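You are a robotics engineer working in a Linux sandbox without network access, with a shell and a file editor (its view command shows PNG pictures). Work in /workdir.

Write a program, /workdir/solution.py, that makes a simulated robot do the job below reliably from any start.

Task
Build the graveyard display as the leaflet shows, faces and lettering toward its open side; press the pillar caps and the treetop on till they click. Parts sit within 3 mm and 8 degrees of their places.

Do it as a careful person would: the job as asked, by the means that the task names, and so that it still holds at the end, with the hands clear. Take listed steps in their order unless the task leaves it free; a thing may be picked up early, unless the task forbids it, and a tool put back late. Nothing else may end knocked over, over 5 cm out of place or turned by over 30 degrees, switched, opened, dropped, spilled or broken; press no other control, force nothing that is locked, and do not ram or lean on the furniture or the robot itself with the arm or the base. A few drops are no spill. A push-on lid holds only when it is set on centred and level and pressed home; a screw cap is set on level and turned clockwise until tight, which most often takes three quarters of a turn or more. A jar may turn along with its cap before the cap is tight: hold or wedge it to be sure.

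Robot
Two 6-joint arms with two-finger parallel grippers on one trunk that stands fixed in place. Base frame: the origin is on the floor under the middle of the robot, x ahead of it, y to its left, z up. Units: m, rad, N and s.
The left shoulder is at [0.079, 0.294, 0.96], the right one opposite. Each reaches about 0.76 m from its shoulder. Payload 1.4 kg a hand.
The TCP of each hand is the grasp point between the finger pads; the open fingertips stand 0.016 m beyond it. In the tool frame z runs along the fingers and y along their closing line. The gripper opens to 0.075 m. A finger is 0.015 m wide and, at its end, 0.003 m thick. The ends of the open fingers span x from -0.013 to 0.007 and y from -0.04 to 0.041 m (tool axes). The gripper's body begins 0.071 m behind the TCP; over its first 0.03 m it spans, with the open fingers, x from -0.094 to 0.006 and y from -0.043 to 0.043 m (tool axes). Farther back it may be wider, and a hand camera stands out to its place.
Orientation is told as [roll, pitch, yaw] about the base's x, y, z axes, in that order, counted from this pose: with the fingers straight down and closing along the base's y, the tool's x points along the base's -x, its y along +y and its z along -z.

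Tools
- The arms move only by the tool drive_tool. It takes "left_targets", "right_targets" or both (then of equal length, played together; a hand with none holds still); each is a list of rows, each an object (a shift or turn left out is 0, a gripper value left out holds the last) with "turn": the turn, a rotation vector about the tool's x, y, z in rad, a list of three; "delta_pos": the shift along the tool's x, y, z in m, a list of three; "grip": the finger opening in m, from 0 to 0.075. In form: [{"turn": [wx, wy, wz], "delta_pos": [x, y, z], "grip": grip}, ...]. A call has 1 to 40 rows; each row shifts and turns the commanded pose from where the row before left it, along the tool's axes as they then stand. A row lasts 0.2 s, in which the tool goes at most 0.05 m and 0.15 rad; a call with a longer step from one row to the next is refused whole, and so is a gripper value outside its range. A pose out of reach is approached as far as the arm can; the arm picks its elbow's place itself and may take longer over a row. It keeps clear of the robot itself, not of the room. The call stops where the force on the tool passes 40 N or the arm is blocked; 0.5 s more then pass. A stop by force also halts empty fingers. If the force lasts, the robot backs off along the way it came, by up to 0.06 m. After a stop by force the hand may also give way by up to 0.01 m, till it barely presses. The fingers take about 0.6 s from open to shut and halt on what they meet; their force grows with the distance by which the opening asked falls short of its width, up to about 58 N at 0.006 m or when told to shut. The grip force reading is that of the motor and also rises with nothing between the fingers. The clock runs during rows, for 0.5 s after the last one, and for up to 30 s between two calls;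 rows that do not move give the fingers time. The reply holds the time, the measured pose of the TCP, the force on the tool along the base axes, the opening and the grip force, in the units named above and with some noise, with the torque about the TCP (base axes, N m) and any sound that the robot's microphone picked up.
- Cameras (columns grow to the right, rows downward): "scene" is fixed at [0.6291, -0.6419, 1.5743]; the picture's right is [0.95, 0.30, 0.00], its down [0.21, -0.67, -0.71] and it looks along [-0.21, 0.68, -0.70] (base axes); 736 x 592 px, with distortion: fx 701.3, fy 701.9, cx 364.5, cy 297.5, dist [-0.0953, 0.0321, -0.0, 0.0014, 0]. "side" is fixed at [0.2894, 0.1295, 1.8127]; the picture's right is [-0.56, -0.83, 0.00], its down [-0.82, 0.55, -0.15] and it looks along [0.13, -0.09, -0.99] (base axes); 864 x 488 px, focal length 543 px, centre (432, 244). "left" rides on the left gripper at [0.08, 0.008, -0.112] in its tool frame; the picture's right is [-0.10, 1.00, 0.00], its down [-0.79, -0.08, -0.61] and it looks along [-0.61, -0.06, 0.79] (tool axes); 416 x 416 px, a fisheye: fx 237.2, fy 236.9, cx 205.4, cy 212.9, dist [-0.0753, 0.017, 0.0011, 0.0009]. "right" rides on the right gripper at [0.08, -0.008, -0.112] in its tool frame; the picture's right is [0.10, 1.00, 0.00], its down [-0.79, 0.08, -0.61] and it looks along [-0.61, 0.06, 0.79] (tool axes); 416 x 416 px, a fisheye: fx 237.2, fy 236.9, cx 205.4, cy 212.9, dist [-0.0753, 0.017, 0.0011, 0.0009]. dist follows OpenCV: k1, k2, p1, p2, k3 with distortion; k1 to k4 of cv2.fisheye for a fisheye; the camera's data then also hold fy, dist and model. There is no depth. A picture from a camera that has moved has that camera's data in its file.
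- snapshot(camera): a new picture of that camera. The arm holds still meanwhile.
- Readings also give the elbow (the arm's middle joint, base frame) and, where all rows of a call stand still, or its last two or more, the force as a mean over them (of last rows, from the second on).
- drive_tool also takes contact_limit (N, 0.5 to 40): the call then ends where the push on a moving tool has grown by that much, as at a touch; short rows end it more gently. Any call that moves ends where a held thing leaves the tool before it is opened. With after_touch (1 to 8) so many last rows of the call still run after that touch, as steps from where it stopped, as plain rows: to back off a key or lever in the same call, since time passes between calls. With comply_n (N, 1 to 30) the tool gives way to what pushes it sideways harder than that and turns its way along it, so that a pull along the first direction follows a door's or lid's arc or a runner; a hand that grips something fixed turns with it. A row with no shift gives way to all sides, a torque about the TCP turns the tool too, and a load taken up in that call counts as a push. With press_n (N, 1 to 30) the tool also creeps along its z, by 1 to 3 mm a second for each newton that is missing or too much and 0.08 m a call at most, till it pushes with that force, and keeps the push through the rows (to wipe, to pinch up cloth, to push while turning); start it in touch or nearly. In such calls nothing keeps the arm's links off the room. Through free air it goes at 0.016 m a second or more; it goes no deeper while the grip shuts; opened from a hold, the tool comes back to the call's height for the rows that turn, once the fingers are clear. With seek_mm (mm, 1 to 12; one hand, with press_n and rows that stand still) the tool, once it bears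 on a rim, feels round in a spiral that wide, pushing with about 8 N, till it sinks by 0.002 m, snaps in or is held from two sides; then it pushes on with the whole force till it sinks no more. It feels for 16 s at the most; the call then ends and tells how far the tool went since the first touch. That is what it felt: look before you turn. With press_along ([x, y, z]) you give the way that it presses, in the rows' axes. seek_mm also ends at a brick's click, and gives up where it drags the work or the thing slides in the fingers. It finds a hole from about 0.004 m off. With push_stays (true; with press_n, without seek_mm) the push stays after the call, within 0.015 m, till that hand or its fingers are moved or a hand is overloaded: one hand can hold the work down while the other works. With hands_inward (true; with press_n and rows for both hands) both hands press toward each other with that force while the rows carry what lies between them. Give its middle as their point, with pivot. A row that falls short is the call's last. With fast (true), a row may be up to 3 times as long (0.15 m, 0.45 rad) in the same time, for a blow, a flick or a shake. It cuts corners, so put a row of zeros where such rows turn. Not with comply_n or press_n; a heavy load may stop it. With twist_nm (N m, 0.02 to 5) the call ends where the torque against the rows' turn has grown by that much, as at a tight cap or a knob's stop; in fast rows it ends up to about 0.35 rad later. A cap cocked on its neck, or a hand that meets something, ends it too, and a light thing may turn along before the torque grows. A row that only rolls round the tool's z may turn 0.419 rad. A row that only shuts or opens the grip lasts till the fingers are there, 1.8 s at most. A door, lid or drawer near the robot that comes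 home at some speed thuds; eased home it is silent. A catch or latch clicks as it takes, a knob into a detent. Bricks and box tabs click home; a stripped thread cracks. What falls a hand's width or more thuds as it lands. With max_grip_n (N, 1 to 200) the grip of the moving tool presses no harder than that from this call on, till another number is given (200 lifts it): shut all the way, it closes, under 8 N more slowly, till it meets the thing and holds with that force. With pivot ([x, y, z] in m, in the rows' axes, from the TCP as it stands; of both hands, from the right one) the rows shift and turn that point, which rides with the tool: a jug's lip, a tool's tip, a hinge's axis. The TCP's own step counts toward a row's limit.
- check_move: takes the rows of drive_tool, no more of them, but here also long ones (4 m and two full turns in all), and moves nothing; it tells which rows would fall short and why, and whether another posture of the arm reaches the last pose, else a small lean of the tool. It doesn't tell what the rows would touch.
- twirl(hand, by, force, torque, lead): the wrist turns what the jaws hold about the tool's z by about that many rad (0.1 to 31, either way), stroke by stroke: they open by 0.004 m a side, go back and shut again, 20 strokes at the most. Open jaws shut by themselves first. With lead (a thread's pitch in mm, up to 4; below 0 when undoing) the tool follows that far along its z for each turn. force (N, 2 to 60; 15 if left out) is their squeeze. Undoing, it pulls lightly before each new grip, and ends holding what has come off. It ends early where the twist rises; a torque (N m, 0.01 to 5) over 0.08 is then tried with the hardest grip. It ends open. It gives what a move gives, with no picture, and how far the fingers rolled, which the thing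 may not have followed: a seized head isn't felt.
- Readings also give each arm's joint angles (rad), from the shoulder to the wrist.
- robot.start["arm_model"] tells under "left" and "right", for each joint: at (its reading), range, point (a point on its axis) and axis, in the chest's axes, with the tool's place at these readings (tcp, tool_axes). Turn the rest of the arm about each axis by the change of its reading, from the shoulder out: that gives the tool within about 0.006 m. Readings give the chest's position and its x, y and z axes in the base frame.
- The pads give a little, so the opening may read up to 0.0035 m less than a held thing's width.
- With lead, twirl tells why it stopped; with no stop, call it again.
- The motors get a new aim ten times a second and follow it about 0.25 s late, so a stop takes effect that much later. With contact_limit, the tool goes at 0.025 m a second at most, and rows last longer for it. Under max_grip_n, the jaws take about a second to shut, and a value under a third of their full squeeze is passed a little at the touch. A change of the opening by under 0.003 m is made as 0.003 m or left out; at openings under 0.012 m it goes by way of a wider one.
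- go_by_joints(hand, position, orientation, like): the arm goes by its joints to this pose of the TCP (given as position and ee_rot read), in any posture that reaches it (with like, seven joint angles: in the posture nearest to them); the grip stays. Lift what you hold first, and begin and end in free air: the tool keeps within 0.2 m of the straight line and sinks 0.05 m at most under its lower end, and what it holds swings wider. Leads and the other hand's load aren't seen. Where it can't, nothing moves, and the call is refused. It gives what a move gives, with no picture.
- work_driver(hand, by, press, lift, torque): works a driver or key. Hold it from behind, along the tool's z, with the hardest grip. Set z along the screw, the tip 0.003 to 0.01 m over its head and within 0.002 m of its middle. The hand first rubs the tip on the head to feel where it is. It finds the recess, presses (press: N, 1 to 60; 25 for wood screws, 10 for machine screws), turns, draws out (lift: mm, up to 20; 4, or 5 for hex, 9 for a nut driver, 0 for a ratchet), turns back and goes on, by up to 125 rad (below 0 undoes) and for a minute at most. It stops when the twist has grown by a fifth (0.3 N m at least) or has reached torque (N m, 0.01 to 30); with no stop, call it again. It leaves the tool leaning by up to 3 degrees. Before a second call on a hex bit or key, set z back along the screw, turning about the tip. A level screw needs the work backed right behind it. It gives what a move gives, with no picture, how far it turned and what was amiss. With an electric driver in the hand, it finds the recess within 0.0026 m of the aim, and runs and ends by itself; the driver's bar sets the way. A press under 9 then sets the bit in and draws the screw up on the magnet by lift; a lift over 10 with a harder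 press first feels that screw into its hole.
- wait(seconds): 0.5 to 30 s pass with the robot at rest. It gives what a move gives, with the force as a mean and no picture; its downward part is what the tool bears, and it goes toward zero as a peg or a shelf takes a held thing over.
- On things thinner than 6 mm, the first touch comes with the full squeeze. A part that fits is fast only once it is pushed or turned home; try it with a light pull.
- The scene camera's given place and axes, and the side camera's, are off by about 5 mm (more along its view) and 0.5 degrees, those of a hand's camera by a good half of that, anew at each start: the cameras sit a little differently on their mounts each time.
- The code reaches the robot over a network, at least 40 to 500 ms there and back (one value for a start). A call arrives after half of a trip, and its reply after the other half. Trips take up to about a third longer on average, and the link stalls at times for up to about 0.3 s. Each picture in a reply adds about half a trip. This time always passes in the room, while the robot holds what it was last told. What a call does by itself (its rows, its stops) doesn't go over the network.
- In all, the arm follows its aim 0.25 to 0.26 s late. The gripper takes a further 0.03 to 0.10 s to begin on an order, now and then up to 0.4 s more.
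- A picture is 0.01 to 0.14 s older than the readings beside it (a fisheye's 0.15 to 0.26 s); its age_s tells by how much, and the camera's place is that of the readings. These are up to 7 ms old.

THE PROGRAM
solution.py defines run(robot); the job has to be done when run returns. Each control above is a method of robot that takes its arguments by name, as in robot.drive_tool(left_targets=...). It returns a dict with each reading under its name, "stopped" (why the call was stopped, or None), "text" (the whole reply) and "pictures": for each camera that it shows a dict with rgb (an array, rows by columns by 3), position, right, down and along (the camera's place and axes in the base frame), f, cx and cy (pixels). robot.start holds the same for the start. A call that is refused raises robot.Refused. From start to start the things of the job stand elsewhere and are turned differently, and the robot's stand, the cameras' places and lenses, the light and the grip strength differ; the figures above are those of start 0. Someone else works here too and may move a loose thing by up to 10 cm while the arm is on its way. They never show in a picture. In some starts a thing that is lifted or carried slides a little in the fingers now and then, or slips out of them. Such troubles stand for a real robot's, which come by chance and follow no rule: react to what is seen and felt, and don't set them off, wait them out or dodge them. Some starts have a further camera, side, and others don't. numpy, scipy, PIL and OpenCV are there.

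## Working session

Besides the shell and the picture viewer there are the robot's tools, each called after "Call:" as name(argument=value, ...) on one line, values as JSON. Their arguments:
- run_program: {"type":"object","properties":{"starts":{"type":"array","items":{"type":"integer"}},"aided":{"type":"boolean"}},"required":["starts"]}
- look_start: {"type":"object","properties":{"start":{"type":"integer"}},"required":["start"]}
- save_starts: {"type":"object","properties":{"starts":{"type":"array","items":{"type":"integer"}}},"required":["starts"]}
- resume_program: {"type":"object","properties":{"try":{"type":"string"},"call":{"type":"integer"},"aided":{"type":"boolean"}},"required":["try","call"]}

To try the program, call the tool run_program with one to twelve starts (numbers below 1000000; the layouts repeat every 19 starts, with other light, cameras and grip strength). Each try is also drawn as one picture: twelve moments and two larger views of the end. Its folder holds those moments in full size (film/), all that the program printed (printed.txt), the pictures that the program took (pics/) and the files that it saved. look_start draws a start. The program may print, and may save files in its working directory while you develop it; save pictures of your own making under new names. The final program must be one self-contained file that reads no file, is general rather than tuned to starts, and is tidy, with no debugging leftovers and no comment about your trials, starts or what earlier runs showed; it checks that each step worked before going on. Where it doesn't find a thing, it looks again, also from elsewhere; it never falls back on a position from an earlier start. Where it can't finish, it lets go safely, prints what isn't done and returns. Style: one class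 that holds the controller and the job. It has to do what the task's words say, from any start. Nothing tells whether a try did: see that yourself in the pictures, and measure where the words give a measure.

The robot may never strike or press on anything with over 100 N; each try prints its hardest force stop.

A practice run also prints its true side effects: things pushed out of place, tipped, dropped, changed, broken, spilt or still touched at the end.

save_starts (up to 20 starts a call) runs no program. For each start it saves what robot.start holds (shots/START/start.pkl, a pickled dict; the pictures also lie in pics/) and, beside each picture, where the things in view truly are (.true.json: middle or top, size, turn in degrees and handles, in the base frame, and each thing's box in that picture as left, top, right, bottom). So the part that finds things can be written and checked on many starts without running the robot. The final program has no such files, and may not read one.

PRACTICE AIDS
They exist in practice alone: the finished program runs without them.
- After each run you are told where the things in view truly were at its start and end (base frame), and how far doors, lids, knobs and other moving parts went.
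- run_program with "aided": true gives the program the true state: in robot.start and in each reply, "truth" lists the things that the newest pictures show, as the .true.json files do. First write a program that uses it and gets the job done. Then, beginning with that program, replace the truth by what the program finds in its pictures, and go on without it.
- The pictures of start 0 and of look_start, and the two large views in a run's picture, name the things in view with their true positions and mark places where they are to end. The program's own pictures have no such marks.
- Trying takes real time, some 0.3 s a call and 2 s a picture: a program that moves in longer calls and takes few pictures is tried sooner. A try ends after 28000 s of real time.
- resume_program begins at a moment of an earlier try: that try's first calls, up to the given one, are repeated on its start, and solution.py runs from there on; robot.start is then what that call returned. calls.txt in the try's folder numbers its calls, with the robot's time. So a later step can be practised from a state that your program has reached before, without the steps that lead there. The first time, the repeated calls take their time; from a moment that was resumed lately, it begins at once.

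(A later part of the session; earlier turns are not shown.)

View /workdir/tmp/a.png

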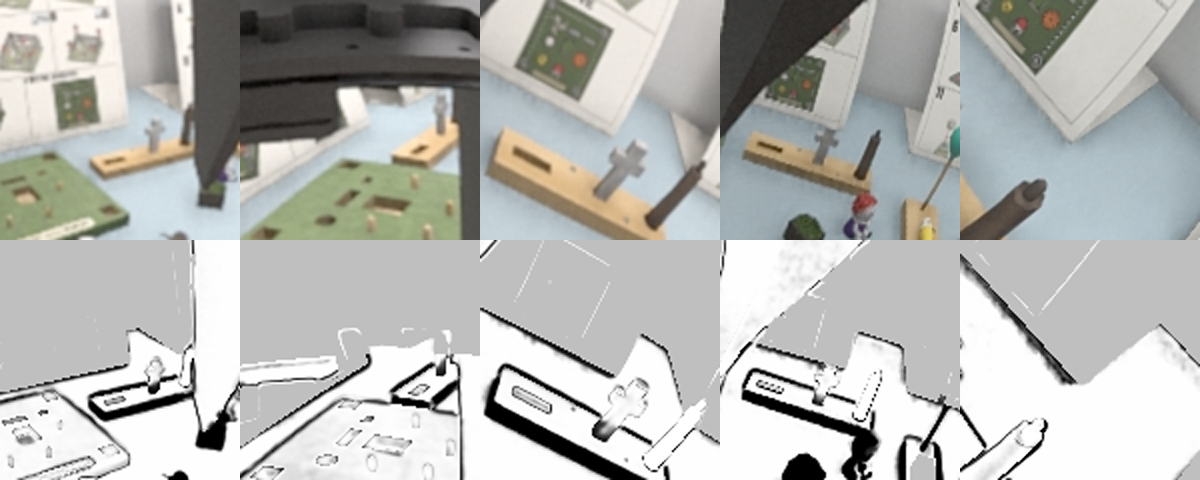

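```bash
cd /workdir; wc -l src/*.py
```

```text
   105 src/a_geometry.py
   121 src/b_shapes.py
   232 src/b_things.py
   283 src/c_vision.py
   173 src/c_vision2.py
   115 src/d_arms.py
   174 src/d_grasps.py
   408 src/e_core.py
   322 src/f_find.py
   314 src/g_plan.py
   393 src/h_handle.py
   249 src/i_job.py
     4 src/z_run.py
  2893 total
```

```bash
cd /workdir; cat src/f_find.py
```

```text
    # ------------------------------------------------------------ finding things

    def survey(self):
        """Find the bench and everything on it, and learn the arms' flaws on the way."""
        for arm in self.arms:
            self.park(arm)
        views, need = [], None
        for arm in self.arms:
            views.append(self.overview(arm))
            self.find_leaflet(views)
            cells = self.ground(0.02)
            need = np.ones(len(cells))[:, None] * np.ones(len(SIDES)) if need is None else need
            views += islice(self.views_of(cells, need, [arm]), 7)
            self.find_leaflet(views)
            self.park(arm)
        for thing, share in self.discover(views, False):
            if thing.parent is None and share < 0.6:
                self.lose(thing)
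        if any(thing.lost for thing in self.parts):
            self.discover(views, True)
        self.surveyed = True

    def overview(self, arm):
        """A view from high up in which the plinth and the bench are recognised."""
        for number, (bearing, tilt) in enumerate(((-40, 25), (-25, 35), (-55, 25), (-35, 10))):
            place = arm_root(arm.side)[:3, 3] + rot_z(arm.side * bearing * DEG) @ (0.32, 0, 0.02)
            self.travel(arm, pose(place, hand_turn(arm.side * (bearing + 15) * DEG, tilt * DEG)), WIDE, 3)
            view = self.snapshot(arm)
            if number == 0:
                self.study_hand(view)
            if self.watch_plinth(view) and (not self.rack.lost or self.find_bench(view)):
                return self.observe(view, False)
        raise RuntimeError("the plinth and the bench are not in sight")

    def watch_plinth(self, view):
        """Track the plinth in a view or, if that is from high enough, look for it anew. Tells whether the view shows it."""
        height = view.pose[2, 3] - TABLE
        if not self.plinth.lost:
            expect(view, self.scene(view, self.parts + [self.plinth]))
            if self.in_sight(view, self.plinth) < 1500 or height < LOW_VIEW:
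                return False
            self.loosen(self.plinth, (0.1, 0.1, 0, 0, 0, 0.05))
            if self.track(view, self.plinth, (5, 5, 0, 0, 0, 3)):
                return True
        if height < HIGH_VIEW:
            return False
        dots, self.plinth.lost = self.plinth.kind.dots, True
        expect(view, self.scene(view, self.parts))
        grid = np.array([pose((x, y, TABLE)) for x in np.arange(0.24, 0.84, 0.03) for y in np.arange(-0.45, 0.5, 0.03)])
        starts = best_of([view], dots, grid, 1) @ FACE_SPINS[:18:6]
        place = best_of([view], dots, climb([view], dots, starts, sliding(25, 15), self.chance, 30), 1)
        place = best_of([view], dots, climb([view], dots, place @ FACE_SPINS[::18], tumbling(4, 2), self.chance, 40), 1)[0]
        gain, covered, _ = support([view], dots, place[None])[:, 0]
        if gain < 0.35 * covered or covered < 2500:
            return False
        self.reset(self.plinth, None, pose((*place[:2, 3], TABLE), rot_z(yaw_of(place))), (25, 25, 0, 0, 0, 4))
        self.plinth.lost = not self.track(view, self.plinth, (5, 5, 0, 0, 0, 3))
        return not self.plinth.lost

    def find_bench(self, view):
        """Find the table with its rack and stand, on which the plinth lies."""
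        expect(view, self.scene(view))
        view.explained[:] = 0.5
        middle = self.where(self.plinth)[:3, 3]
        grid = np.array([pose(middle, rot_z(yaw * DEG)) @ pose((-x, -y, 0)) for yaw in range(-170, 0, 10)
                         for x in np.arange(0, 0.45, 0.03) for y in np.arange(-0.16, 0.06, 0.03)])
        places = climb([view], LANDMARKS, best_of([view], LANDMARKS, grid, 6), sliding(15, 4), self.chance, 24)
        place = best_of([view], LANDMARKS, places, 1)
        gain, covered, _ = support([view], LANDMARKS, place)[:, 0]
        self.note("bench", place[0, :3, 3] * 1e3, yaw_of(place[0]) / DEG, gain, covered)
        if gain < 0.1 * covered:
            return False
        self.reset(self.rack, None, place[0], (5, 5, 0, 0, 0, 1.5))
        self.reset(self.stand, None, place[0] @ STAND_ON_BENCH, (6, 6, 0, 0, 0, 2))
        return True

    def find_leaflet(self, views):
        self.recall(views, [self.leaflet])
        starts = self.where(self.rack) @ np.array([pose((x, 0.095, 0)) for x in (0.14, 0.22)])
        places = climb(views, LEAFLET_FOOT, starts, sliding(20, 2), self.chance, 20, 10)
        self.reset(self.leaflet, None, best_of(views, LEAFLET_FOOT, places, 1)[0], (3, 3, 0, 0, 0, 1))

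    def recall(self, views, without=()):
        """Bring earlier views up to date with what is known now."""
        for view in views:
            view.pose = self.where(self.rack) @ view.from_rack
            expect(view, self.scene(view, without))

    def observe(self, view, with_plinth=True):
        """Learn from a view what it tells of the known things."""
        if with_plinth:
            self.watch_plinth(view)
        for holder in (self.rack, self.stand):
            self.adopt([view], self.seat_guesses([slot for slot in SLOTS if getattr(self, slot.base) is holder]))
            expect(view, self.scene(view, self.parts + [holder]))
            if self.in_sight(view, holder) > 1000:
                self.track(view, holder, (0, 0, 0, 0, 0, 0))
        self.notice_gaps(view)
        view.from_rack = self.relate(self.rack, view.arm.camera)[0]
        return view

    def ground(self, spacing):
        """A grid of points just above the table, the plinth, the rack and the stand."""
        grid = np.stack(np.meshgrid(np.arange(-0.122, 0.56, spacing), np.arange(-0.245, 0.245, spacing), [0], indexing="ij"), -1)
        points = apply(self.where(self.rack), grid.reshape(-1, 3))
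        for holder in (self.plinth, self.rack, self.stand):
            body, local = holder.shape.solids[0].corners, apply(inverse(self.where(holder)), points)
            points[np.all(np.abs(local[:, :2]) < body.max(0)[:2], 1) & (not holder.lost), 2] = TABLE + body[:, 2].max()
        return points + Z * GROUND_RISE

    def views_of(self, points, need, arms, near=0.22):
        """Yield views, each from where a camera sees most of the points from the sides that are still needed."""
        while True:
            options = [self.vantage(arm, points, need, near) for arm in arms]
            best = max(options, key=lambda option: option.worth * (1 if option.arm.parked else 1.3))
            if best.worth <= 0:
                return
            arm = best.arm
            need *= (1 - 0.85 * best.sights) * (1 - 0.4 * best.sights.max(1, keepdims=True))
            self.park(self.other(arm))
            self.travel(arm, best.tool, None if arm.held else WIDE, 3)
            yield self.observe(self.snapshot(arm))

    def vantage(self, arm, points, need, near):
        """The best of many random poses for an arm's camera."""
        count, chance = 1500, self.chance
        aims = points[chance.choice(len(points), count, p=need.sum(1) / need.sum())]
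        bearings = np.arctan2(*(aims - arm.root.place[:3, 3]).T[1::-1]) + chance.normal(0, 0.9, count)
        angles = np.c_[bearings, -chance.uniform(-0.3, 0.9, count), chance.normal(0, 0.25, count)]
        tools = np.tile(np.eye(4), (count, 1, 1))
        tools[:, :3, :3] = Rotation.from_euler("ZYX", angles).as_matrix() @ DOWNWARD
        rays = np.c_[chance.uniform(-0.5, 0.5, count), chance.uniform(-0.6, -0.1, count), np.ones(count)]
        rays *= (near * chance.uniform(0.7, 1.4, count) / np.linalg.norm(rays, axis=1))[:, None]
        tools[:, :3, 3] = aims - np.einsum("nij,nj->ni", tools[:, :3, :3], apply(arm.camera.place, rays))
        postures, strain = self.strain(arm, tools)
        lowest = TABLE + (0.095 if any(thing.lost for thing in self.things) else 0.04) + 0.05 * bool(arm.held)
        kept = np.flatnonzero((strain < 1.2) & (tools[:, 2, 3] > lowest))[:150]
        if len(kept):
            kept = kept[self.room_for(arm, postures[kept], WIDE, self.obstacles([arm.held]), False, horizon=0.03) > 0.022]
        if not len(kept):
            return Record(arm=arm, worth=0)
        blank, heights = self.blank_view(arm, np.eye(4), WIDE), self.heights([arm.held])
        blank.nearness = np.where(blank.usable, draw(arm.lens, [blank.hand], (0, 0, arm.lens.width, arm.lens.height), False)[0][0], 1e3).ravel()
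        best = Record(arm=arm, worth=0)
        for tool in tools[kept]:
            camera = tool @ arm.camera.place
            _, distances, clear = glimpse(blank, apply(inverse(camera), points).T)
            ways = (camera[:3, 3] - points) / distances[:, None]
            marks = points[:, None] + ways[:, None] * np.minimum(SIGHT_STEPS, distances[:, None])[..., None]
            clear &= np.all(heights[height_cells(marks)] < marks[..., 2], 1)
            sights = np.maximum(ways @ SIDES.T, 0) ** 3 * (clear * np.minimum(near / distances, 1) ** 2)[:, None]
            if np.sum(sights * need) > best.worth:
                best = Record(arm=arm, worth=np.sum(sights * need), tool=tool, sights=sights)
        return best

    def heights(self, without):
        """A map of how high the known things stand."""
        heights = np.zeros((HEIGHT_CELLS, HEIGHT_CELLS))
        for thing in self.things:
            if not thing.lost and thing not in without:
                points = apply(self.where(thing), thing.kind.points)
                np.maximum.at(heights, height_cells(points), points[:, 2])
        return heights

    def odd_sites(self, views, thorough):
        """Points of the ground over which the views show something that is not known: the middles of such spots, or all."""
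        ground, totals = self.ground(0.003), 0
        points = np.vstack([ground, ground + Z * 0.025]) if thorough else ground
        for view in views:
            panels = [Record(shape=thing.kind.bulk, place=inverse(view.pose) @ self.where(thing))
                      for thing in self.parts if thing.kind.name == "fence" and not thing.lost]
            barred = maximum_filter(draw(view.lens, panels, (0, 0, view.lens.width, view.lens.height), False)[1][0], 5).ravel()
            pixels, distances, clear = glimpse(view, apply(inverse(view.pose), points).T)
            vague = (barred[pixels] > 0) | (view.explained[pixels] == 0.75)
            weights = clear / np.maximum(distances, 0.2) ** 3
            totals = totals + weights * np.where(vague, [[0], [0.15]], [1 - view.explained[pixels], np.ones(len(points))])
        odd = (totals[0] > (0.6 if thorough else 0.8) * (totals[1] + 3)).reshape(1 + thorough, GROUND_COLUMNS, -1).any(0)
        odd = blurred(odd.astype(np.float32), 2.0)
        if not thorough:
            return thinned(ground[((odd == maximum_filter(odd, 5)) & (odd > 0.45)).ravel()], 0.008) - Z * GROUND_RISE
        ground, odd = ground.reshape(*odd.shape, 3)[::2, ::2].reshape(-1, 3), maximum_filter(odd, 5)[::2, ::2].ravel()
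        return ground[[k for k in np.argsort(-odd)[:250] if odd[k] > 0.4]] - Z * GROUND_RISE

    def missing(self, kind):
        return [thing for thing in self.parts if thing.kind is kind and thing.lost]

    def seat_guesses(self, seats):
        """Guesses that lost parts stand in those of the seats that are free."""
        guesses = []
        for seat in seats:
            base, kind = getattr(self, seat.base), seat.kind
            if self.missing(kind) and not base.lost and not self.occupant(seat) and all(name in self.seated for name in seat.on):
                spins = FACE_SPINS[::3] if kind.name in ("doll", "treetop") else FACE_SPINS[:1]
                guesses += [Record(kind=kind, place=self.seat_pose(seat) @ spin, weight=1.15, base=base,
                                   spreads=(0.4, 0.4, 1, 1.5, 1.5, 8 if len(spins) > 1 else 1)) for spin in spins]
        return guesses

    def occupant(self, seat):
        """The part that stands in or just over a seat, if any."""
        middle = apply(self.where(getattr(self, seat.base)), seat.place[:3, 3])
        for thing in self.parts:
            place = self.where(thing)
            if (thing.kind is seat.kind and not thing.lost and thing.parent not in self.arms
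                    and norm((place[:3, 3] - middle) * [1, 1, 0.4]) < 0.008 and lean_of(place) < 30 * DEG):
                return thing
        return None

    def site_guesses(self, views, kind, sites, ups):
        """Guesses that a part of this kind rests at one of the sites with one of these sides up (None for any)."""
        guesses, wanted = [], 4 + 3 * len(self.missing(kind))
        holders = self.obstacles([thing for thing in self.parts if thing not in self.seated.values()])
        for up in ups:
            upright = up is kind.rests[0]
            if up is None:
                turns = Rotation.random(150, random_state=self.chance).as_matrix()
            else:
                turns = [rot_z(yaw * DEG) @ turn(least_turn(up, Z)) for yaw in np.arange(0, 360 / (kind.turns if upright else 1), 22.5)]
            places = np.array([pose(site) for site in sites])[:, None] @ np.array([resting(kind.shape, r, 0, 0, 0) for r in turns])
            gains, covered, _ = support(views, kind.dots, places.reshape(-1, 4, 4)).reshape(3, len(sites), -1)
            scores = np.maximum(gains, 0) ** 2 / (covered + 1)
            chosen = [k for k in np.argsort(-scores.max(1))[:wanted] if scores[k].max() > 0]
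            if chosen:
                size = max(4, 0.2 * kind.shape.radius / MM)
                starts = places[chosen, scores[chosen].argmax(1)]
                ends = (climb(views, kind.dots, starts, tumbling(size, 14), self.chance, 40, 14) if up is None
                        else climb(views, kind.dots, starts, sliding(size, 12), self.chance))
                spreads = (3, 3, 3, 10, 10, 10) if up is None else (2, 2, 0.1, 0.1, 0.1, 6) if upright else (2, 2, 1, 6, 6, 6)
                ends = ends[clearance(carried(ends, kind.shape.middle[None]), np.zeros(1), holders) > -2 * MM]
                guesses += [Record(kind=kind, place=place, weight=0.7 if up is None else 1 if up is kind.usual else 0.8, base=None,
                                   spreads=spreads) for place in ends]
        return guesses

    def discover(self, views, thorough, any_way=False):
        """Give the lost parts the poses that account best for what the known scene leaves unexplained.

        A quick search thinks only of parts that rest as they usually do."""
        self.recall(views)
        self.adopt(views, self.seat_guesses(SLOTS))
        sites, guesses = self.odd_sites(views, thorough), self.seat_guesses(SEATS)
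        for kind in KINDS.values():
            if self.missing(kind) and len(sites):
                guesses += self.site_guesses(views, kind, sites, kind.rests + [None] * any_way if thorough else [kind.usual])
        return self.adopt(views, guesses)

    def adopt(self, views, guesses):
        """Accept the guesses that hold up, the best first. Gives the parts found, and how plainly each shows."""
        accepted = []
        for guess in guesses:
            guess.rated, guess.score = -1, np.inf
        while guesses:
            guess = guesses.pop(int(np.argmax([guess.score for guess in guesses])))
            kind, middle = guess.kind, apply(guess.place, guess.kind.shape.middle)
            if not self.missing(kind) or sum(other is kind and norm(middle - point) < 0.008 for other, point in self.mirages) > 1:
                continue
            if guess.rated < len(accepted):
                tables = [support([view], kind.dots, JITTERS @ guess.place) for view in views]
                guess.totals = sum(table[:, table[0].argmax()] for table in tables)
                guess.rated, guess.score = len(accepted), guess.weight * guess.totals[0]
                gain, covered, alike = guess.totals
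                needed = kind.vivid * max(120, 0.2 * covered) if guess.base in (None, self.plinth) else 150 - min(covered, 130)
                guesses += [guess] * bool(gain > needed and alike > 0.45 * covered)
                continue
            if guess.base is None:
                guess.place = best_turned(views, kind, guess.place, self.chance)
            thing = min(self.missing(kind), key=lambda thing: norm(self.where(thing)[:3, 3] - middle))
            self.reset(thing, guess.base, inverse(self.where(guess.base)) @ guess.place, guess.spreads)
            thing.faced = not kind.face
            self.note("found", thing, guess.totals)
            accepted.append((thing, guess.totals[0] / guess.totals[1] / kind.vivid))
            for view in views:
                expect(view, [Record(shape=kind.shape, place=inverse(view.pose) @ guess.place)], False)
                self.read_face(view, thing)
        return accepted

    def search(self, thing):
        """Look for a lost thing: first near where it was, then all over the bench."""
        thing.searches += 1
        cells = self.ground(0.02)
        distances = np.linalg.norm(cells[:, :2] - self.where(thing)[:2, 3], axis=1)
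        need = np.exp(-0.5 * (distances / (0.06 * thing.searches ** 1.5)) ** 2)[:, None] * np.ones(len(SIDES)) + 1e-4
        views = []
        for view in islice(self.views_of(cells, need, self.arms), 1 + 2 * thing.searches):
            views.append(view)
            if not thing.lost:
                break
        if not self.plinth.lost:
            self.discover(views, True, thing.searches > 1)

    def read_face(self, view, thing):
        """Gather what a view tells of where a thing's face is."""
        if not thing.faced:
            thing.signs += np.max([face_evidence(view, thing.kind, shifted(self.where(thing), Z * rise) @ FACE_SPINS)
                                   for rise in (-2 * MM, 0, 2 * MM)], 0)

    def inspect(self, thing):
        """Look at a thing from several sides, turning its model's face to where it most likely is, until that is plain."""
        middle = apply(self.where(thing), thing.shape.middle)
        options = np.arange(0, len(FACE_SPINS), 1 if thing.kind.name == "ghost" else len(FACE_SPINS) // 2)
        need = 0.4 + np.maximum(-SIDES @ self.where(thing)[:3, 1], 0)[None]
        for view in islice(self.views_of((middle + Z * 0.02)[None], need, self.arms, 0.17), 4):
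            if self.screened(view, thing):
                continue
            self.find_again(view, thing, (6, 6, 0.3, 0.5, 0.5, 10))
            expect(view, self.scene(view))
            self.read_face(view, thing)
            best = options[blurred(np.tile(thing.signs, 3)[None], 1.0)[0, len(FACE_SPINS) + options].argmax()]
            thing.place, thing.signs = thing.place @ FACE_SPINS[best], np.roll(thing.signs, -best)
            rivals = thing.signs[options[np.abs(wrap(options, len(FACE_SPINS))) > 9]]
            self.note("signs", thing.kind.name, best * 5, thing.signs[0], rivals.max())
            if thing.signs[0] > rivals.max() + 0.35 and (len(options) == 2 or thing.signs[0] > 0.3):
                self.loosen(thing, (0.3, 0.3, 0, 0, 0, 6))
                thing.faced = self.track(view, thing, (2, 2, 0.3, 0.5, 0.5, 10))
                self.note("faced", thing.kind.name, yaw_of(self.where(thing)) / DEG)
                return

    def find_again(self, view, thing, slack):
        """Track a thing that the view must show, unless something is in the way."""
        if thing.lost or not (self.screened(view, thing) or self.track(view, thing, slack)):
            self.mirages.append((thing.kind, apply(self.where(thing), thing.shape.middle)))
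            self.lose(thing)
            raise RuntimeError(f"the {thing.kind.name} is not where it was")
```

```bash
cd /workdir; cat src/e_core.py
```

```text
# ---------------------------------------------------------------- the controller and the job

class Builder:
    """Builds the graveyard display. One filter estimates the arms' flaws and the places of all things."""

    def __init__(self, robot):
        self.robot = robot
        self.covariance = np.zeros((0, 0))
        self.frames = []
        self.seated = {}
        self.reserved = []
        self.mirages = []
        self.clicks = self.drags = 0
        self.busy = None
        self.surveyed = self.doubtful = False
        self.audited = set()
        self.chance = np.random.default_rng(0)
        self.arms = [self.add_arm("left", 1), self.add_arm("right", -1)]
        self.things = [self.add_thing(KINDS[name]) for name in ("rack", "stand", "leaflet", "plinth")]
        self.rack, self.stand, self.leaflet, self.plinth = self.things
        self.parts = [self.add_thing(seat.kind) for seat in SEATS]
        self.things += self.parts
        self.read(robot.start)

    # ------------------------------------------------------------ estimation

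    def add_state(self, covariance):
        first = len(self.covariance)
        self.covariance = block_diag(self.covariance, covariance)
        return slice(first, len(self.covariance))

    def add_frame(self, parent, place, spreads):
        frame = Record(slot=self.add_state(np.diag(np.square(spreads))), parent=parent, place=place)
        self.frames.append(frame)
        return frame

    def add_arm(self, name, side):
        start = self.robot.start
        angles = np.array(start[name + "_joint angles"])[JOINT_READINGS]
        arm = Record(slot=self.add_state(np.diag(FLAW_SPREADS ** 2)), name=name, side=side, flaws=FLAW_MEANS.copy(),
                     angles=angles, way=np.zeros(6), bias=np.zeros(3), held=None, pinch=None, parked=False,
                     lags=LAG_MEANS.copy(), doubt=np.diag(np.r_[np.zeros(6), LAG_SPREADS] ** 2), surprise=0,
                     lens=make_lens(start["pictures"][name]), table=None)
        self.rebase(arm, angles, 3)
        arm.root = self.add_frame(None, nudged(arm_root(side), np.array([0, 0, 0, 0, -0.011, 0])),
                                  [1 * MM, 1 * MM, 3 * MM, 0.007, 0.007, 0.001])
        arm.camera = self.add_frame(arm, CAMERA_MOUNTS[side], [3.5 * MM, 3.5 * MM, 4.5 * MM, 0.005, 0.005, 0.005])
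        return arm

    def add_thing(self, kind):
        thing = self.add_frame(None, np.eye(4), np.zeros(6))
        thing.kind, thing.shape, thing.lost, thing.faced, thing.fast = kind, kind.shape, True, False, False
        thing.failures, thing.setbacks, thing.searches, thing.signs = 0, 0, 0, np.zeros(len(FACE_SPINS))
        return thing

    def locate(self, frame):
        """The pose of a frame (of an arm: its tool) in the room, and how it depends on the filter's state."""
        if frame is None:
            return np.eye(4), np.zeros((6, len(self.covariance)))
        if hasattr(frame, "angles"):
            table = flaw_table(frame.side, frame.angles, frame.way)
            joints = arm_frames(frame.side, frame.angles + table @ frame.flaws)
            parent, local, own = frame.root, joints[6], arm_jacobian(frame.side, joints) @ table
        else:
            parent, local, own = frame.parent, frame.place, np.eye(6)
        base, jacobian = self.locate(parent)
        place = base @ local
        jacobian = lever(place[:3, 3] - base[:3, 3]) @ jacobian
        jacobian[:, frame.slot] = both(base[:3, :3]) @ own
        return place, jacobian

    def where(self, frame):
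        return self.locate(frame)[0]

    def relate(self, origin, frame):
        """Like locate, but as seen from another frame."""
        base, base_jacobian = self.locate(origin)
        place, jacobian = self.locate(frame)
        return (inverse(base) @ place,
                both(base[:3, :3].T) @ (jacobian - lever(place[:3, 3] - base[:3, 3]) @ base_jacobian))

    def attach(self, thing, parent):
        thing.place, jacobian = self.relate(parent, thing)
        thing.parent = parent
        self.covariance[thing.slot] = jacobian @ self.covariance
        self.covariance[:, thing.slot] = self.covariance @ jacobian.T

    def loosen(self, thing, spreads, about=None):
        """Allow that a thing has moved by so much (mm and degrees), turning about a point in its parent's frame."""
        back = lever(np.zeros(3) if about is None else thing.place[:3, 3] - about)
        spreads = np.multiply(spreads, UNITS) * (RACK_PLAY if thing.parent is self.rack else 1)
        self.covariance[thing.slot, thing.slot] += back @ np.diag(spreads ** 2) @ back.T

    def reset(self, thing, parent, place, spreads, about=None):
        thing.parent, thing.place, thing.lost = parent, place, False
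        self.covariance[thing.slot] = self.covariance[:, thing.slot] = 0
        self.loosen(thing, spreads, about)

    def fuse(self, sightings):
        """Take in sightings: each gives evidence on the pose of a frame as seen from its origin."""
        information = block_diag(*[s.information for s in sightings])
        total = np.zeros(len(self.covariance))
        for _ in range(3):
            relations = [self.relate(s.origin, s.frame) for s in sightings]
            jacobian = np.vstack([r[1] for r in relations])
            pull = np.concatenate([s.pull + s.information @ difference(s.place, r[0])
                                   for s, r in zip(sightings, relations)])
            shared = self.covariance @ jacobian.T
            gain = shared @ np.linalg.inv(np.eye(len(pull)) + information @ jacobian @ shared)
            step = gain @ (pull + information @ jacobian @ total) - total
            total += step
            for arm in self.arms:
                arm.flaws += step[arm.slot]
            for frame in self.frames:
                frame.place = nudged(frame.place, step[frame.slot])
            if np.abs(step).max() < 0.003:
                break
        self.covariance -= gain @ information @ shared.T
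        self.covariance = (self.covariance + self.covariance.T) / 2

    # ------------------------------------------------------------ readings and motion

    def read(self, reply):
        self.clicks += "snap" in reply.get("text", "")
        for arm in self.arms:
            name = arm.name + "_"
            angles = np.array(reply[name + "joint angles"])[JOINT_READINGS]
            arm.position = np.array(reply[name + "position"]) - arm_root(arm.side)[:3, 3]
            frames = arm_frames(arm.side, angles)
            slope = arm_jacobian(arm.side, frames)[:3]
            angles = angles + slope.T @ np.linalg.solve(slope @ slope.T + 0.01 * np.eye(3),
                                                        arm.position - arm.bias - frames[6, :3, 3])
            change = angles - arm.angles
            if np.abs(change).max() > 0.003 or norm(slope @ change) > 0.4 * MM:
                arm.way = np.clip(arm.way + change / JOINT_PLAY * (np.abs(change) > 0.001), -1, 1)
                arm.angles = angles
                self.wander(arm, np.exp(-norm(change) / 0.6))
            arm.gap = reply[name + "finger_gap"]
            arm.squeeze = reply[name + "grip_force"]
            arm.force = np.array(reply.get(name + "mean force") or reply[name + "ft_force"])

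    def wander(self, arm, kept):
        own = slice(arm.slot.start, arm.slot.start + 6)
        arm.flaws[:6] *= kept
        self.covariance[own] *= kept
        self.covariance[:, own] *= kept
        self.covariance[own, own] += np.diag((1 - kept * kept) * FLAW_SPREADS[:6] ** 2)

    def readings_for(self, arm, tool):
        """The joint readings at which the tool truly has this pose, coming from where it is."""
        q = solve_arm(arm.side, inverse(arm.root.place) @ tool)[0]
        way = np.clip(arm.way + (q - self.posture(arm)) / 0.002, -1, 1)
        return q - flaw_table(arm.side, q - arm.flaws[6:12], way) @ arm.flaws

    @staticmethod
    def rebase(arm, command, doubt):
        """Take it that the robot holds this command, give or take so many times its usual noise."""
        arm.command, arm.aim = command, arm_frames(arm.side, command)[6]
        back = lever(-arm.aim[:3, 3])
        arm.doubt[:6] = arm.doubt[:, :6] = 0
        arm.doubt[:6, :6] = doubt ** 2 * back @ AIM_NOISE @ back.T

    def send(self, arm, commands, grip=None, **options):
        """Drive through commanded joint angles, one row each, setting the fingers halfway. Rows count to four decimals only."""
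        rows, aim = [], arm.aim
        for q in commands:
            step = inverse(aim) @ arm_frames(arm.side, q)[6]
            shift, spin = step[:3, 3].round(4), turn_vector(step[:3, :3]).round(4)
            rows.append({"delta_pos": shift.tolist(), "turn": spin.tolist()})
            aim = aim @ pose(shift, turn(spin))
        if grip is not None:
            rows[len(rows) // 2]["grip"] = float(grip)
        reply = self.robot.drive_tool(**{arm.name + "_targets": rows}, **options)
        arm.command, arm.aim = commands[-1], aim
        self.read(reply)
        self.note("reply", reply)
        reply["cut short"] = bool(reply["stopped"]) or "out of reach" in reply["text"]
        if reply["cut short"]:
            self.rebase(arm, arm.angles + arm.way * JOINT_LAG * (not reply["stopped"]), 12)
        if arm.held and "left the tool" in reply["text"]:
            self.read(self.robot.wait(seconds=1))
            if arm.gap < 1.2 * MM:
                self.drop(arm)
        return reply

    def drop(self, arm):
        thing, arm.held = arm.held, None
        self.attach(thing, None)
        self.lose(thing)
        raise RuntimeError(f"the {thing.kind.name} has slipped out of the fingers")

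    def follow(self, arm, path, rest=0, free=True, **options):
        """Move along joint readings, one row each, leading each joint by its friction."""
        commands, way, reached = [], np.zeros(6), [arm.angles]
        for i, q in enumerate(path):
            ahead = path[min(i + 2, len(path) - 1)] - reached[-1]
            way = np.where(np.abs(ahead) > 0.0015, np.sign(ahead), way)
            reached.append(np.where(way * (q - reached[-1]) > 0, q, reached[-1]))
            commands.append(q + lag_table(arm.side, q, way) @ arm.lags)
        commands = self.paced(arm, commands) + commands[-1:] * rest
        for first in range(0, len(commands), 40):
            if self.send(arm, commands[first:first + 40], **options)["cut short"]:
                return
        if free and len(path) + rest > 3:
            self.learn_lags(arm, way, way * (reached[-1] - reached[-8:][0]) > 0.004)

    def learn_lags(self, arm, way, sliding):
        """From where a free move ends, correct the joints' lags and the pose that the robot is taken to aim at."""
        frames = arm_frames(arm.side, arm.angles)
        slope, table = arm_jacobian(arm.side, frames), lag_table(arm.side, arm.angles, way)
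        effect = np.hstack([-lever(frames[6, :3, 3]), slope @ table])
        error = difference(arm.aim, frames[6]) - slope @ table @ arm.lags
        noise = slope @ np.diag((np.where(sliding, 0.15, 0.7) * JOINT_LAG + 0.001) ** 2) @ slope.T + AIM_NOISE
        surprise = error @ np.linalg.solve(effect @ arm.doubt @ effect.T + noise, error)
        if min(surprise, arm.surprise) > 40:
            self.rebase(arm, arm.command, 12)
        spread = effect @ arm.doubt @ effect.T + noise
        gain = arm.doubt @ effect.T @ np.linalg.inv(spread) * min(1.0, 12 / (error @ np.linalg.solve(spread, error)))
        step = gain @ error
        self.note("lag", error, surprise, arm)
        arm.aim, arm.lags = pose(step[:3], turn(step[3:6])) @ arm.aim, arm.lags + step[6:]
        arm.command, arm.surprise = solve_arm(arm.side, arm.aim)[0], surprise
        arm.doubt -= gain @ effect @ arm.doubt
        arm.doubt[:6, :6] += 0.002 * AIM_NOISE

    @staticmethod
    def paced(arm, commands):
        """The commands, with others put in where a step is too long for a row."""
        out = [arm.command]
        for q in commands:
            start = out[-1]
            for count in range(1, 99):
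                between = np.linspace(start, q, count + 1)
                poses = [arm_frames(arm.side, b)[6] for b in between]
                steps = np.array([difference(a, b) for a, b in zip(poses, poses[1:])])
                if np.linalg.norm(steps[:, :3], axis=1).max() < 0.045 and np.linalg.norm(steps[:, 3:], axis=1).max() < 0.14:
                    break
            out += list(between[1:])
        return out[1:]

    def glide(self, arm, tool, rows=4, rest=0, **options):
        """Move the tool to a pose in a straight line, easing in."""
        start = self.where(arm)
        step = difference(tool, start)
        shares = np.sin(np.linspace(0, np.pi / 2, rows + 1)[1:])
        self.follow(arm, [self.readings_for(arm, nudged(start, k * step)) for k in shares], rest, **options)

    def land(self, arm, tool, point, lift, rest=1):
        """Come down on a pose from a little off it, turning about a point on the way.

        Every joint then moves enough, to the very end, for its friction to act alike each time."""
        goal = solve_arm(arm.side, inverse(arm.root.place) @ tool)[0]
        axes = joint_axes(arm.side, arm.root.place @ arm_frames(arm.side, goal))[3:]
        ways = np.array([[shifted(turned_about(tool, point, share * 1.8 * DEG * np.dot(signs, axes)), share * lift)
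                          for signs in product((-1, 1), repeat=3)] for share in (1, 1 / 3)])
        postures, strain = self.strain(arm, ways)
        late = 3 * (postures[1] - goal)
        moving = np.minimum(np.minimum(np.abs(late), (postures[0] - goal) * np.sign(late)) / JOINT_LAG, 3)
        if self.where(arm)[2, 3] < tool[2, 3] + 3 * MM:
            self.glide(arm, shifted(self.where(arm), 0.7 * lift), 2, free=False)
        self.glide(arm, ways[0, np.argmax(moving.min(1) + moving[:, 1:4].min(1) - 0.3 * np.minimum(strain[0], 50))], 3, free=False)
        self.glide(arm, tool, 8, rest, free=False)

    def press(self, arm, angles, force, point):
        """Command what makes the joints' springs push with this force at a point of the tool."""
        frames = arm.root.place @ arm_frames(arm.side, self.posture(arm))
        torques = (lever(point - frames[6, :3, 3]) @ arm_jacobian(arm.side, frames))[:3].T @ force
        goal = angles + torques / JOINT_STIFFNESS
        return self.send(arm, self.paced(arm, np.linspace(arm.command, goal, 4)[1:]) + [goal] * 2)

    def set_grip(self, arm, gap, **options):
        return self.send(arm, [arm.command], grip=gap, **options)

    # ------------------------------------------------------------ seeing

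    def snapshot(self, arm):
        picture = self.robot.snapshot(camera=arm.name)["pictures"][arm.name]
        tool = inverse(arm_root(arm.side)) @ given_pose(picture) @ inverse(CAMERA_MOUNTS[arm.side])
        arm.angles, arm.bias = solve_arm(arm.side, tool)[0], arm.position - tool[:3, 3]
        view = self.blank_view(arm, self.where(arm.camera), arm.gap + 1.2 * MM * bool(arm.held))
        view.image = picture["rgb"].astype(np.float32)
        if arm.table is None:
            arm.table = table_tone(view.image, view.usable)
        view.table, view.traits = arm.table, traits_of(view.image, arm.table)
        view.bare = likeness(view.traits, 0).astype(np.float32)
        return view

    @staticmethod
    def blank_view(arm, camera, gap):
        lens, tool = arm.lens, inverse(arm.camera.place)
        palm = draw(lens, [Record(shape=PALM, place=tool)], (0, 0, lens.width, lens.height), False)[1][0]
        return Record(arm=arm, lens=lens, pose=camera, hand=Record(shape=hand_shape(arm.side, gap), place=tool, prior=None),
                      usable=lens.usable & (cv2.dilate((palm > 0).astype(np.uint8), np.ones((15, 15))) == 0))

    def scene(self, view, without=()):
        """The hand and all known bodies, in the camera's frame."""
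        bodies = [(thing.shape, self.where(thing)) for thing in self.things if not thing.lost and thing not in without]
        bodies += [(BEAM, np.eye(4))] + ([(OPEN_TABLE, np.eye(4))] if self.rack.lost else [(BENCH, self.where(self.rack))])
        return [view.hand] + [Record(shape=shape, place=inverse(view.pose) @ place) for shape, place in bodies]

    def study_hand(self, view):
        """Find how the camera sits on the hand from the fingers in its picture."""
        arm, place = view.arm, view.hand.place
        hand = Record(shape=view.hand.shape, place=place, prior=(place, np.diag(np.array([0.004] * 3 + [0.005] * 3) ** -2)),
                      roughness=lambda _: np.diag(np.array([0.5 * MM] * 3 + [0.003] * 3) ** 2))
        match(view, [hand], (40, 150, 390, 370), [5, 5, 4, 3, 2, 2, 1, 1, 0, 0, 0])
        self.fuse([sighting(arm.camera, arm, **vars(hand.evidence))])
        view.hand.place = inverse(arm.camera.place)

    def fit(self, view, thing):
        """Fit one thing's model to a view, starting from what the filter expects."""
        arm, lens = view.arm, view.lens
        expected, jacobian = self.relate(arm.camera, thing)
        spread = jacobian @ self.covariance @ jacobian.T + np.diag(np.array([0.3 * MM] * 3 + [0.003] * 3) ** 2)
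        values, vectors = np.linalg.eigh(spread)
        steps, place = (vectors * np.sqrt(values)).T, expected
        doubt = max(np.abs(to_pixels(lens, apply(nudged(place, step), thing.shape.frame))
                           - to_pixels(lens, apply(place, thing.shape.frame))).mean() for step in steps)
        if doubt > 3.5:
            steps = steps @ (both(view.pose[:3, :3]) @ lever(place[:3, :3] @ thing.shape.middle)).T
            place = inverse(view.pose) @ climb([view], thing.kind.dots, (view.pose @ place)[None], steps, self.chance, 90)[0]
            doubt = 2 + 0.05 * doubt
        box = pixel_box(lens, apply(place, thing.shape.frame), 8 + 4 * doubt)
        if box is None:
            return None
        own, scenery = list(thing.shape.solids), []
        for other in self.things:
            if other.parent is thing and not other.lost:
                own += moved(other.shape.solids, other.place)
            elif other is not thing and not other.lost:
                seen = inverse(view.pose) @ self.where(other)
                if pixel_box(lens, apply(seen, other.shape.frame), 0, box):
                    scenery += moved(other.shape.solids, seen)
        body = Record(shape=model(own), place=place, prior=(expected, np.linalg.inv(2 * spread)),
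                      roughness=lambda place: model_spread(thing, place))
        bodies = [body, view.hand] + ([Record(shape=model(scenery), place=np.eye(4), prior=None)] if scenery else [])
        copy = match(view, bodies, box, [level for level in (6, 4, 4, 3, 2, 2, 1.5) if level < 2.5 * doubt] + [1, 0.5, 0, 0])
        mine = (copy.spread.get(1, 0) > 0.3) & view.usable[box[1]:box[3], box[0]:box[2]]
        if mine.sum() < 30:
            return None
        found = sighting(arm.camera, thing, **vars(body.evidence))
        gain, covered, _ = support([view], thing.kind.dots, (view.pose @ body.place)[None])[:, 0]
        step = difference(body.place, expected)
        found.copy, found.backing = copy, 1.0 if thing is arm.held else gain / (covered + 1)
        found.misfit = float(np.mean(np.log1p(copy.misfit[mine] / 6)))
        found.surprise = float(np.sqrt(step @ np.linalg.solve(spread, step)))
        return found

    def track(self, view, thing, slack, about=None):
        """Update a thing's pose from a view, allowing for a move by the slack if need be. Tells whether it is there."""
        view.pose = self.where(view.arm.camera)
        expect(view, self.scene(view, [thing] if thing in self.parts and thing.parent is None else self.parts + [thing]))
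        found = self.fit(view, thing)
        amiss = found and (found.misfit > 0.8 or found.surprise > 4.5 or found.backing < -0.1)
        if amiss or found and thing in self.parts and found.backing < 0.25 * thing.kind.vivid:
            first, known = found, self.covariance.copy()
            self.loosen(thing, slack, about)
            found = self.fit(view, thing)
            if not amiss and not (found and found.backing > first.backing + 0.15):
                found, self.covariance = first, known
        self.note("track", view, thing, found)
        if found and found.misfit < 0.9 and found.backing > -0.1:
            self.fuse([found])
            view.pose = self.where(view.arm.camera)
            return True
        return False

    def in_sight(self, view, thing):
        """How many pixels of a thing the view should show, as last expected."""
        return 0 if thing.lost else support([view], thing.kind.dots, self.where(thing)[None])[1, 0]

    def in_plain_sight(self, view, thing):
        """Whether the view should show a fair part of a thing, not hidden by other parts."""
        expect(view, self.scene(view, [thing]))
        shown = self.in_sight(view, thing)
        expect(view, self.scene(view, self.parts))
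        return shown > max(150, 0.6 * self.in_sight(view, thing))

    def screened(self, view, thing):
        """Whether other things hide most of what the hand leaves to be seen of a thing."""
        expect(view, [view.hand])
        unhindered = self.in_sight(view, thing)
        expect(view, self.scene(view, [thing]))
        return self.in_sight(view, thing) < 0.4 * unhindered

    def notice_gaps(self, view):
        """Count loose parts as lost, and the display as in doubt, if the view shows the bare ground in their places."""
        expect(view, self.scene(view, self.parts))
        for thing in self.parts:
            if not thing.lost and not thing.fast and thing.parent not in self.arms:
                gain, covered, _ = support([view], thing.kind.dots, self.where(thing)[None])[:, 0]
                if gain < -0.62 * covered - 15 and self.in_plain_sight(view, thing):
                    self.note("gap", thing, gain, covered)
                    if thing in self.seated.values():
                        self.doubtful = True
                    else:
                        self.lose(thing)

    def lose(self, thing):
        thing.lost, thing.faced, thing.fast, thing.searches, thing.signs = True, False, False, 0, np.zeros(len(FACE_SPINS))
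        self.unseat(thing)

    def unseat(self, thing):
        self.seated = {name: other for name, other in self.seated.items() if other is not thing}

    def note(self, *what):
        pass
```

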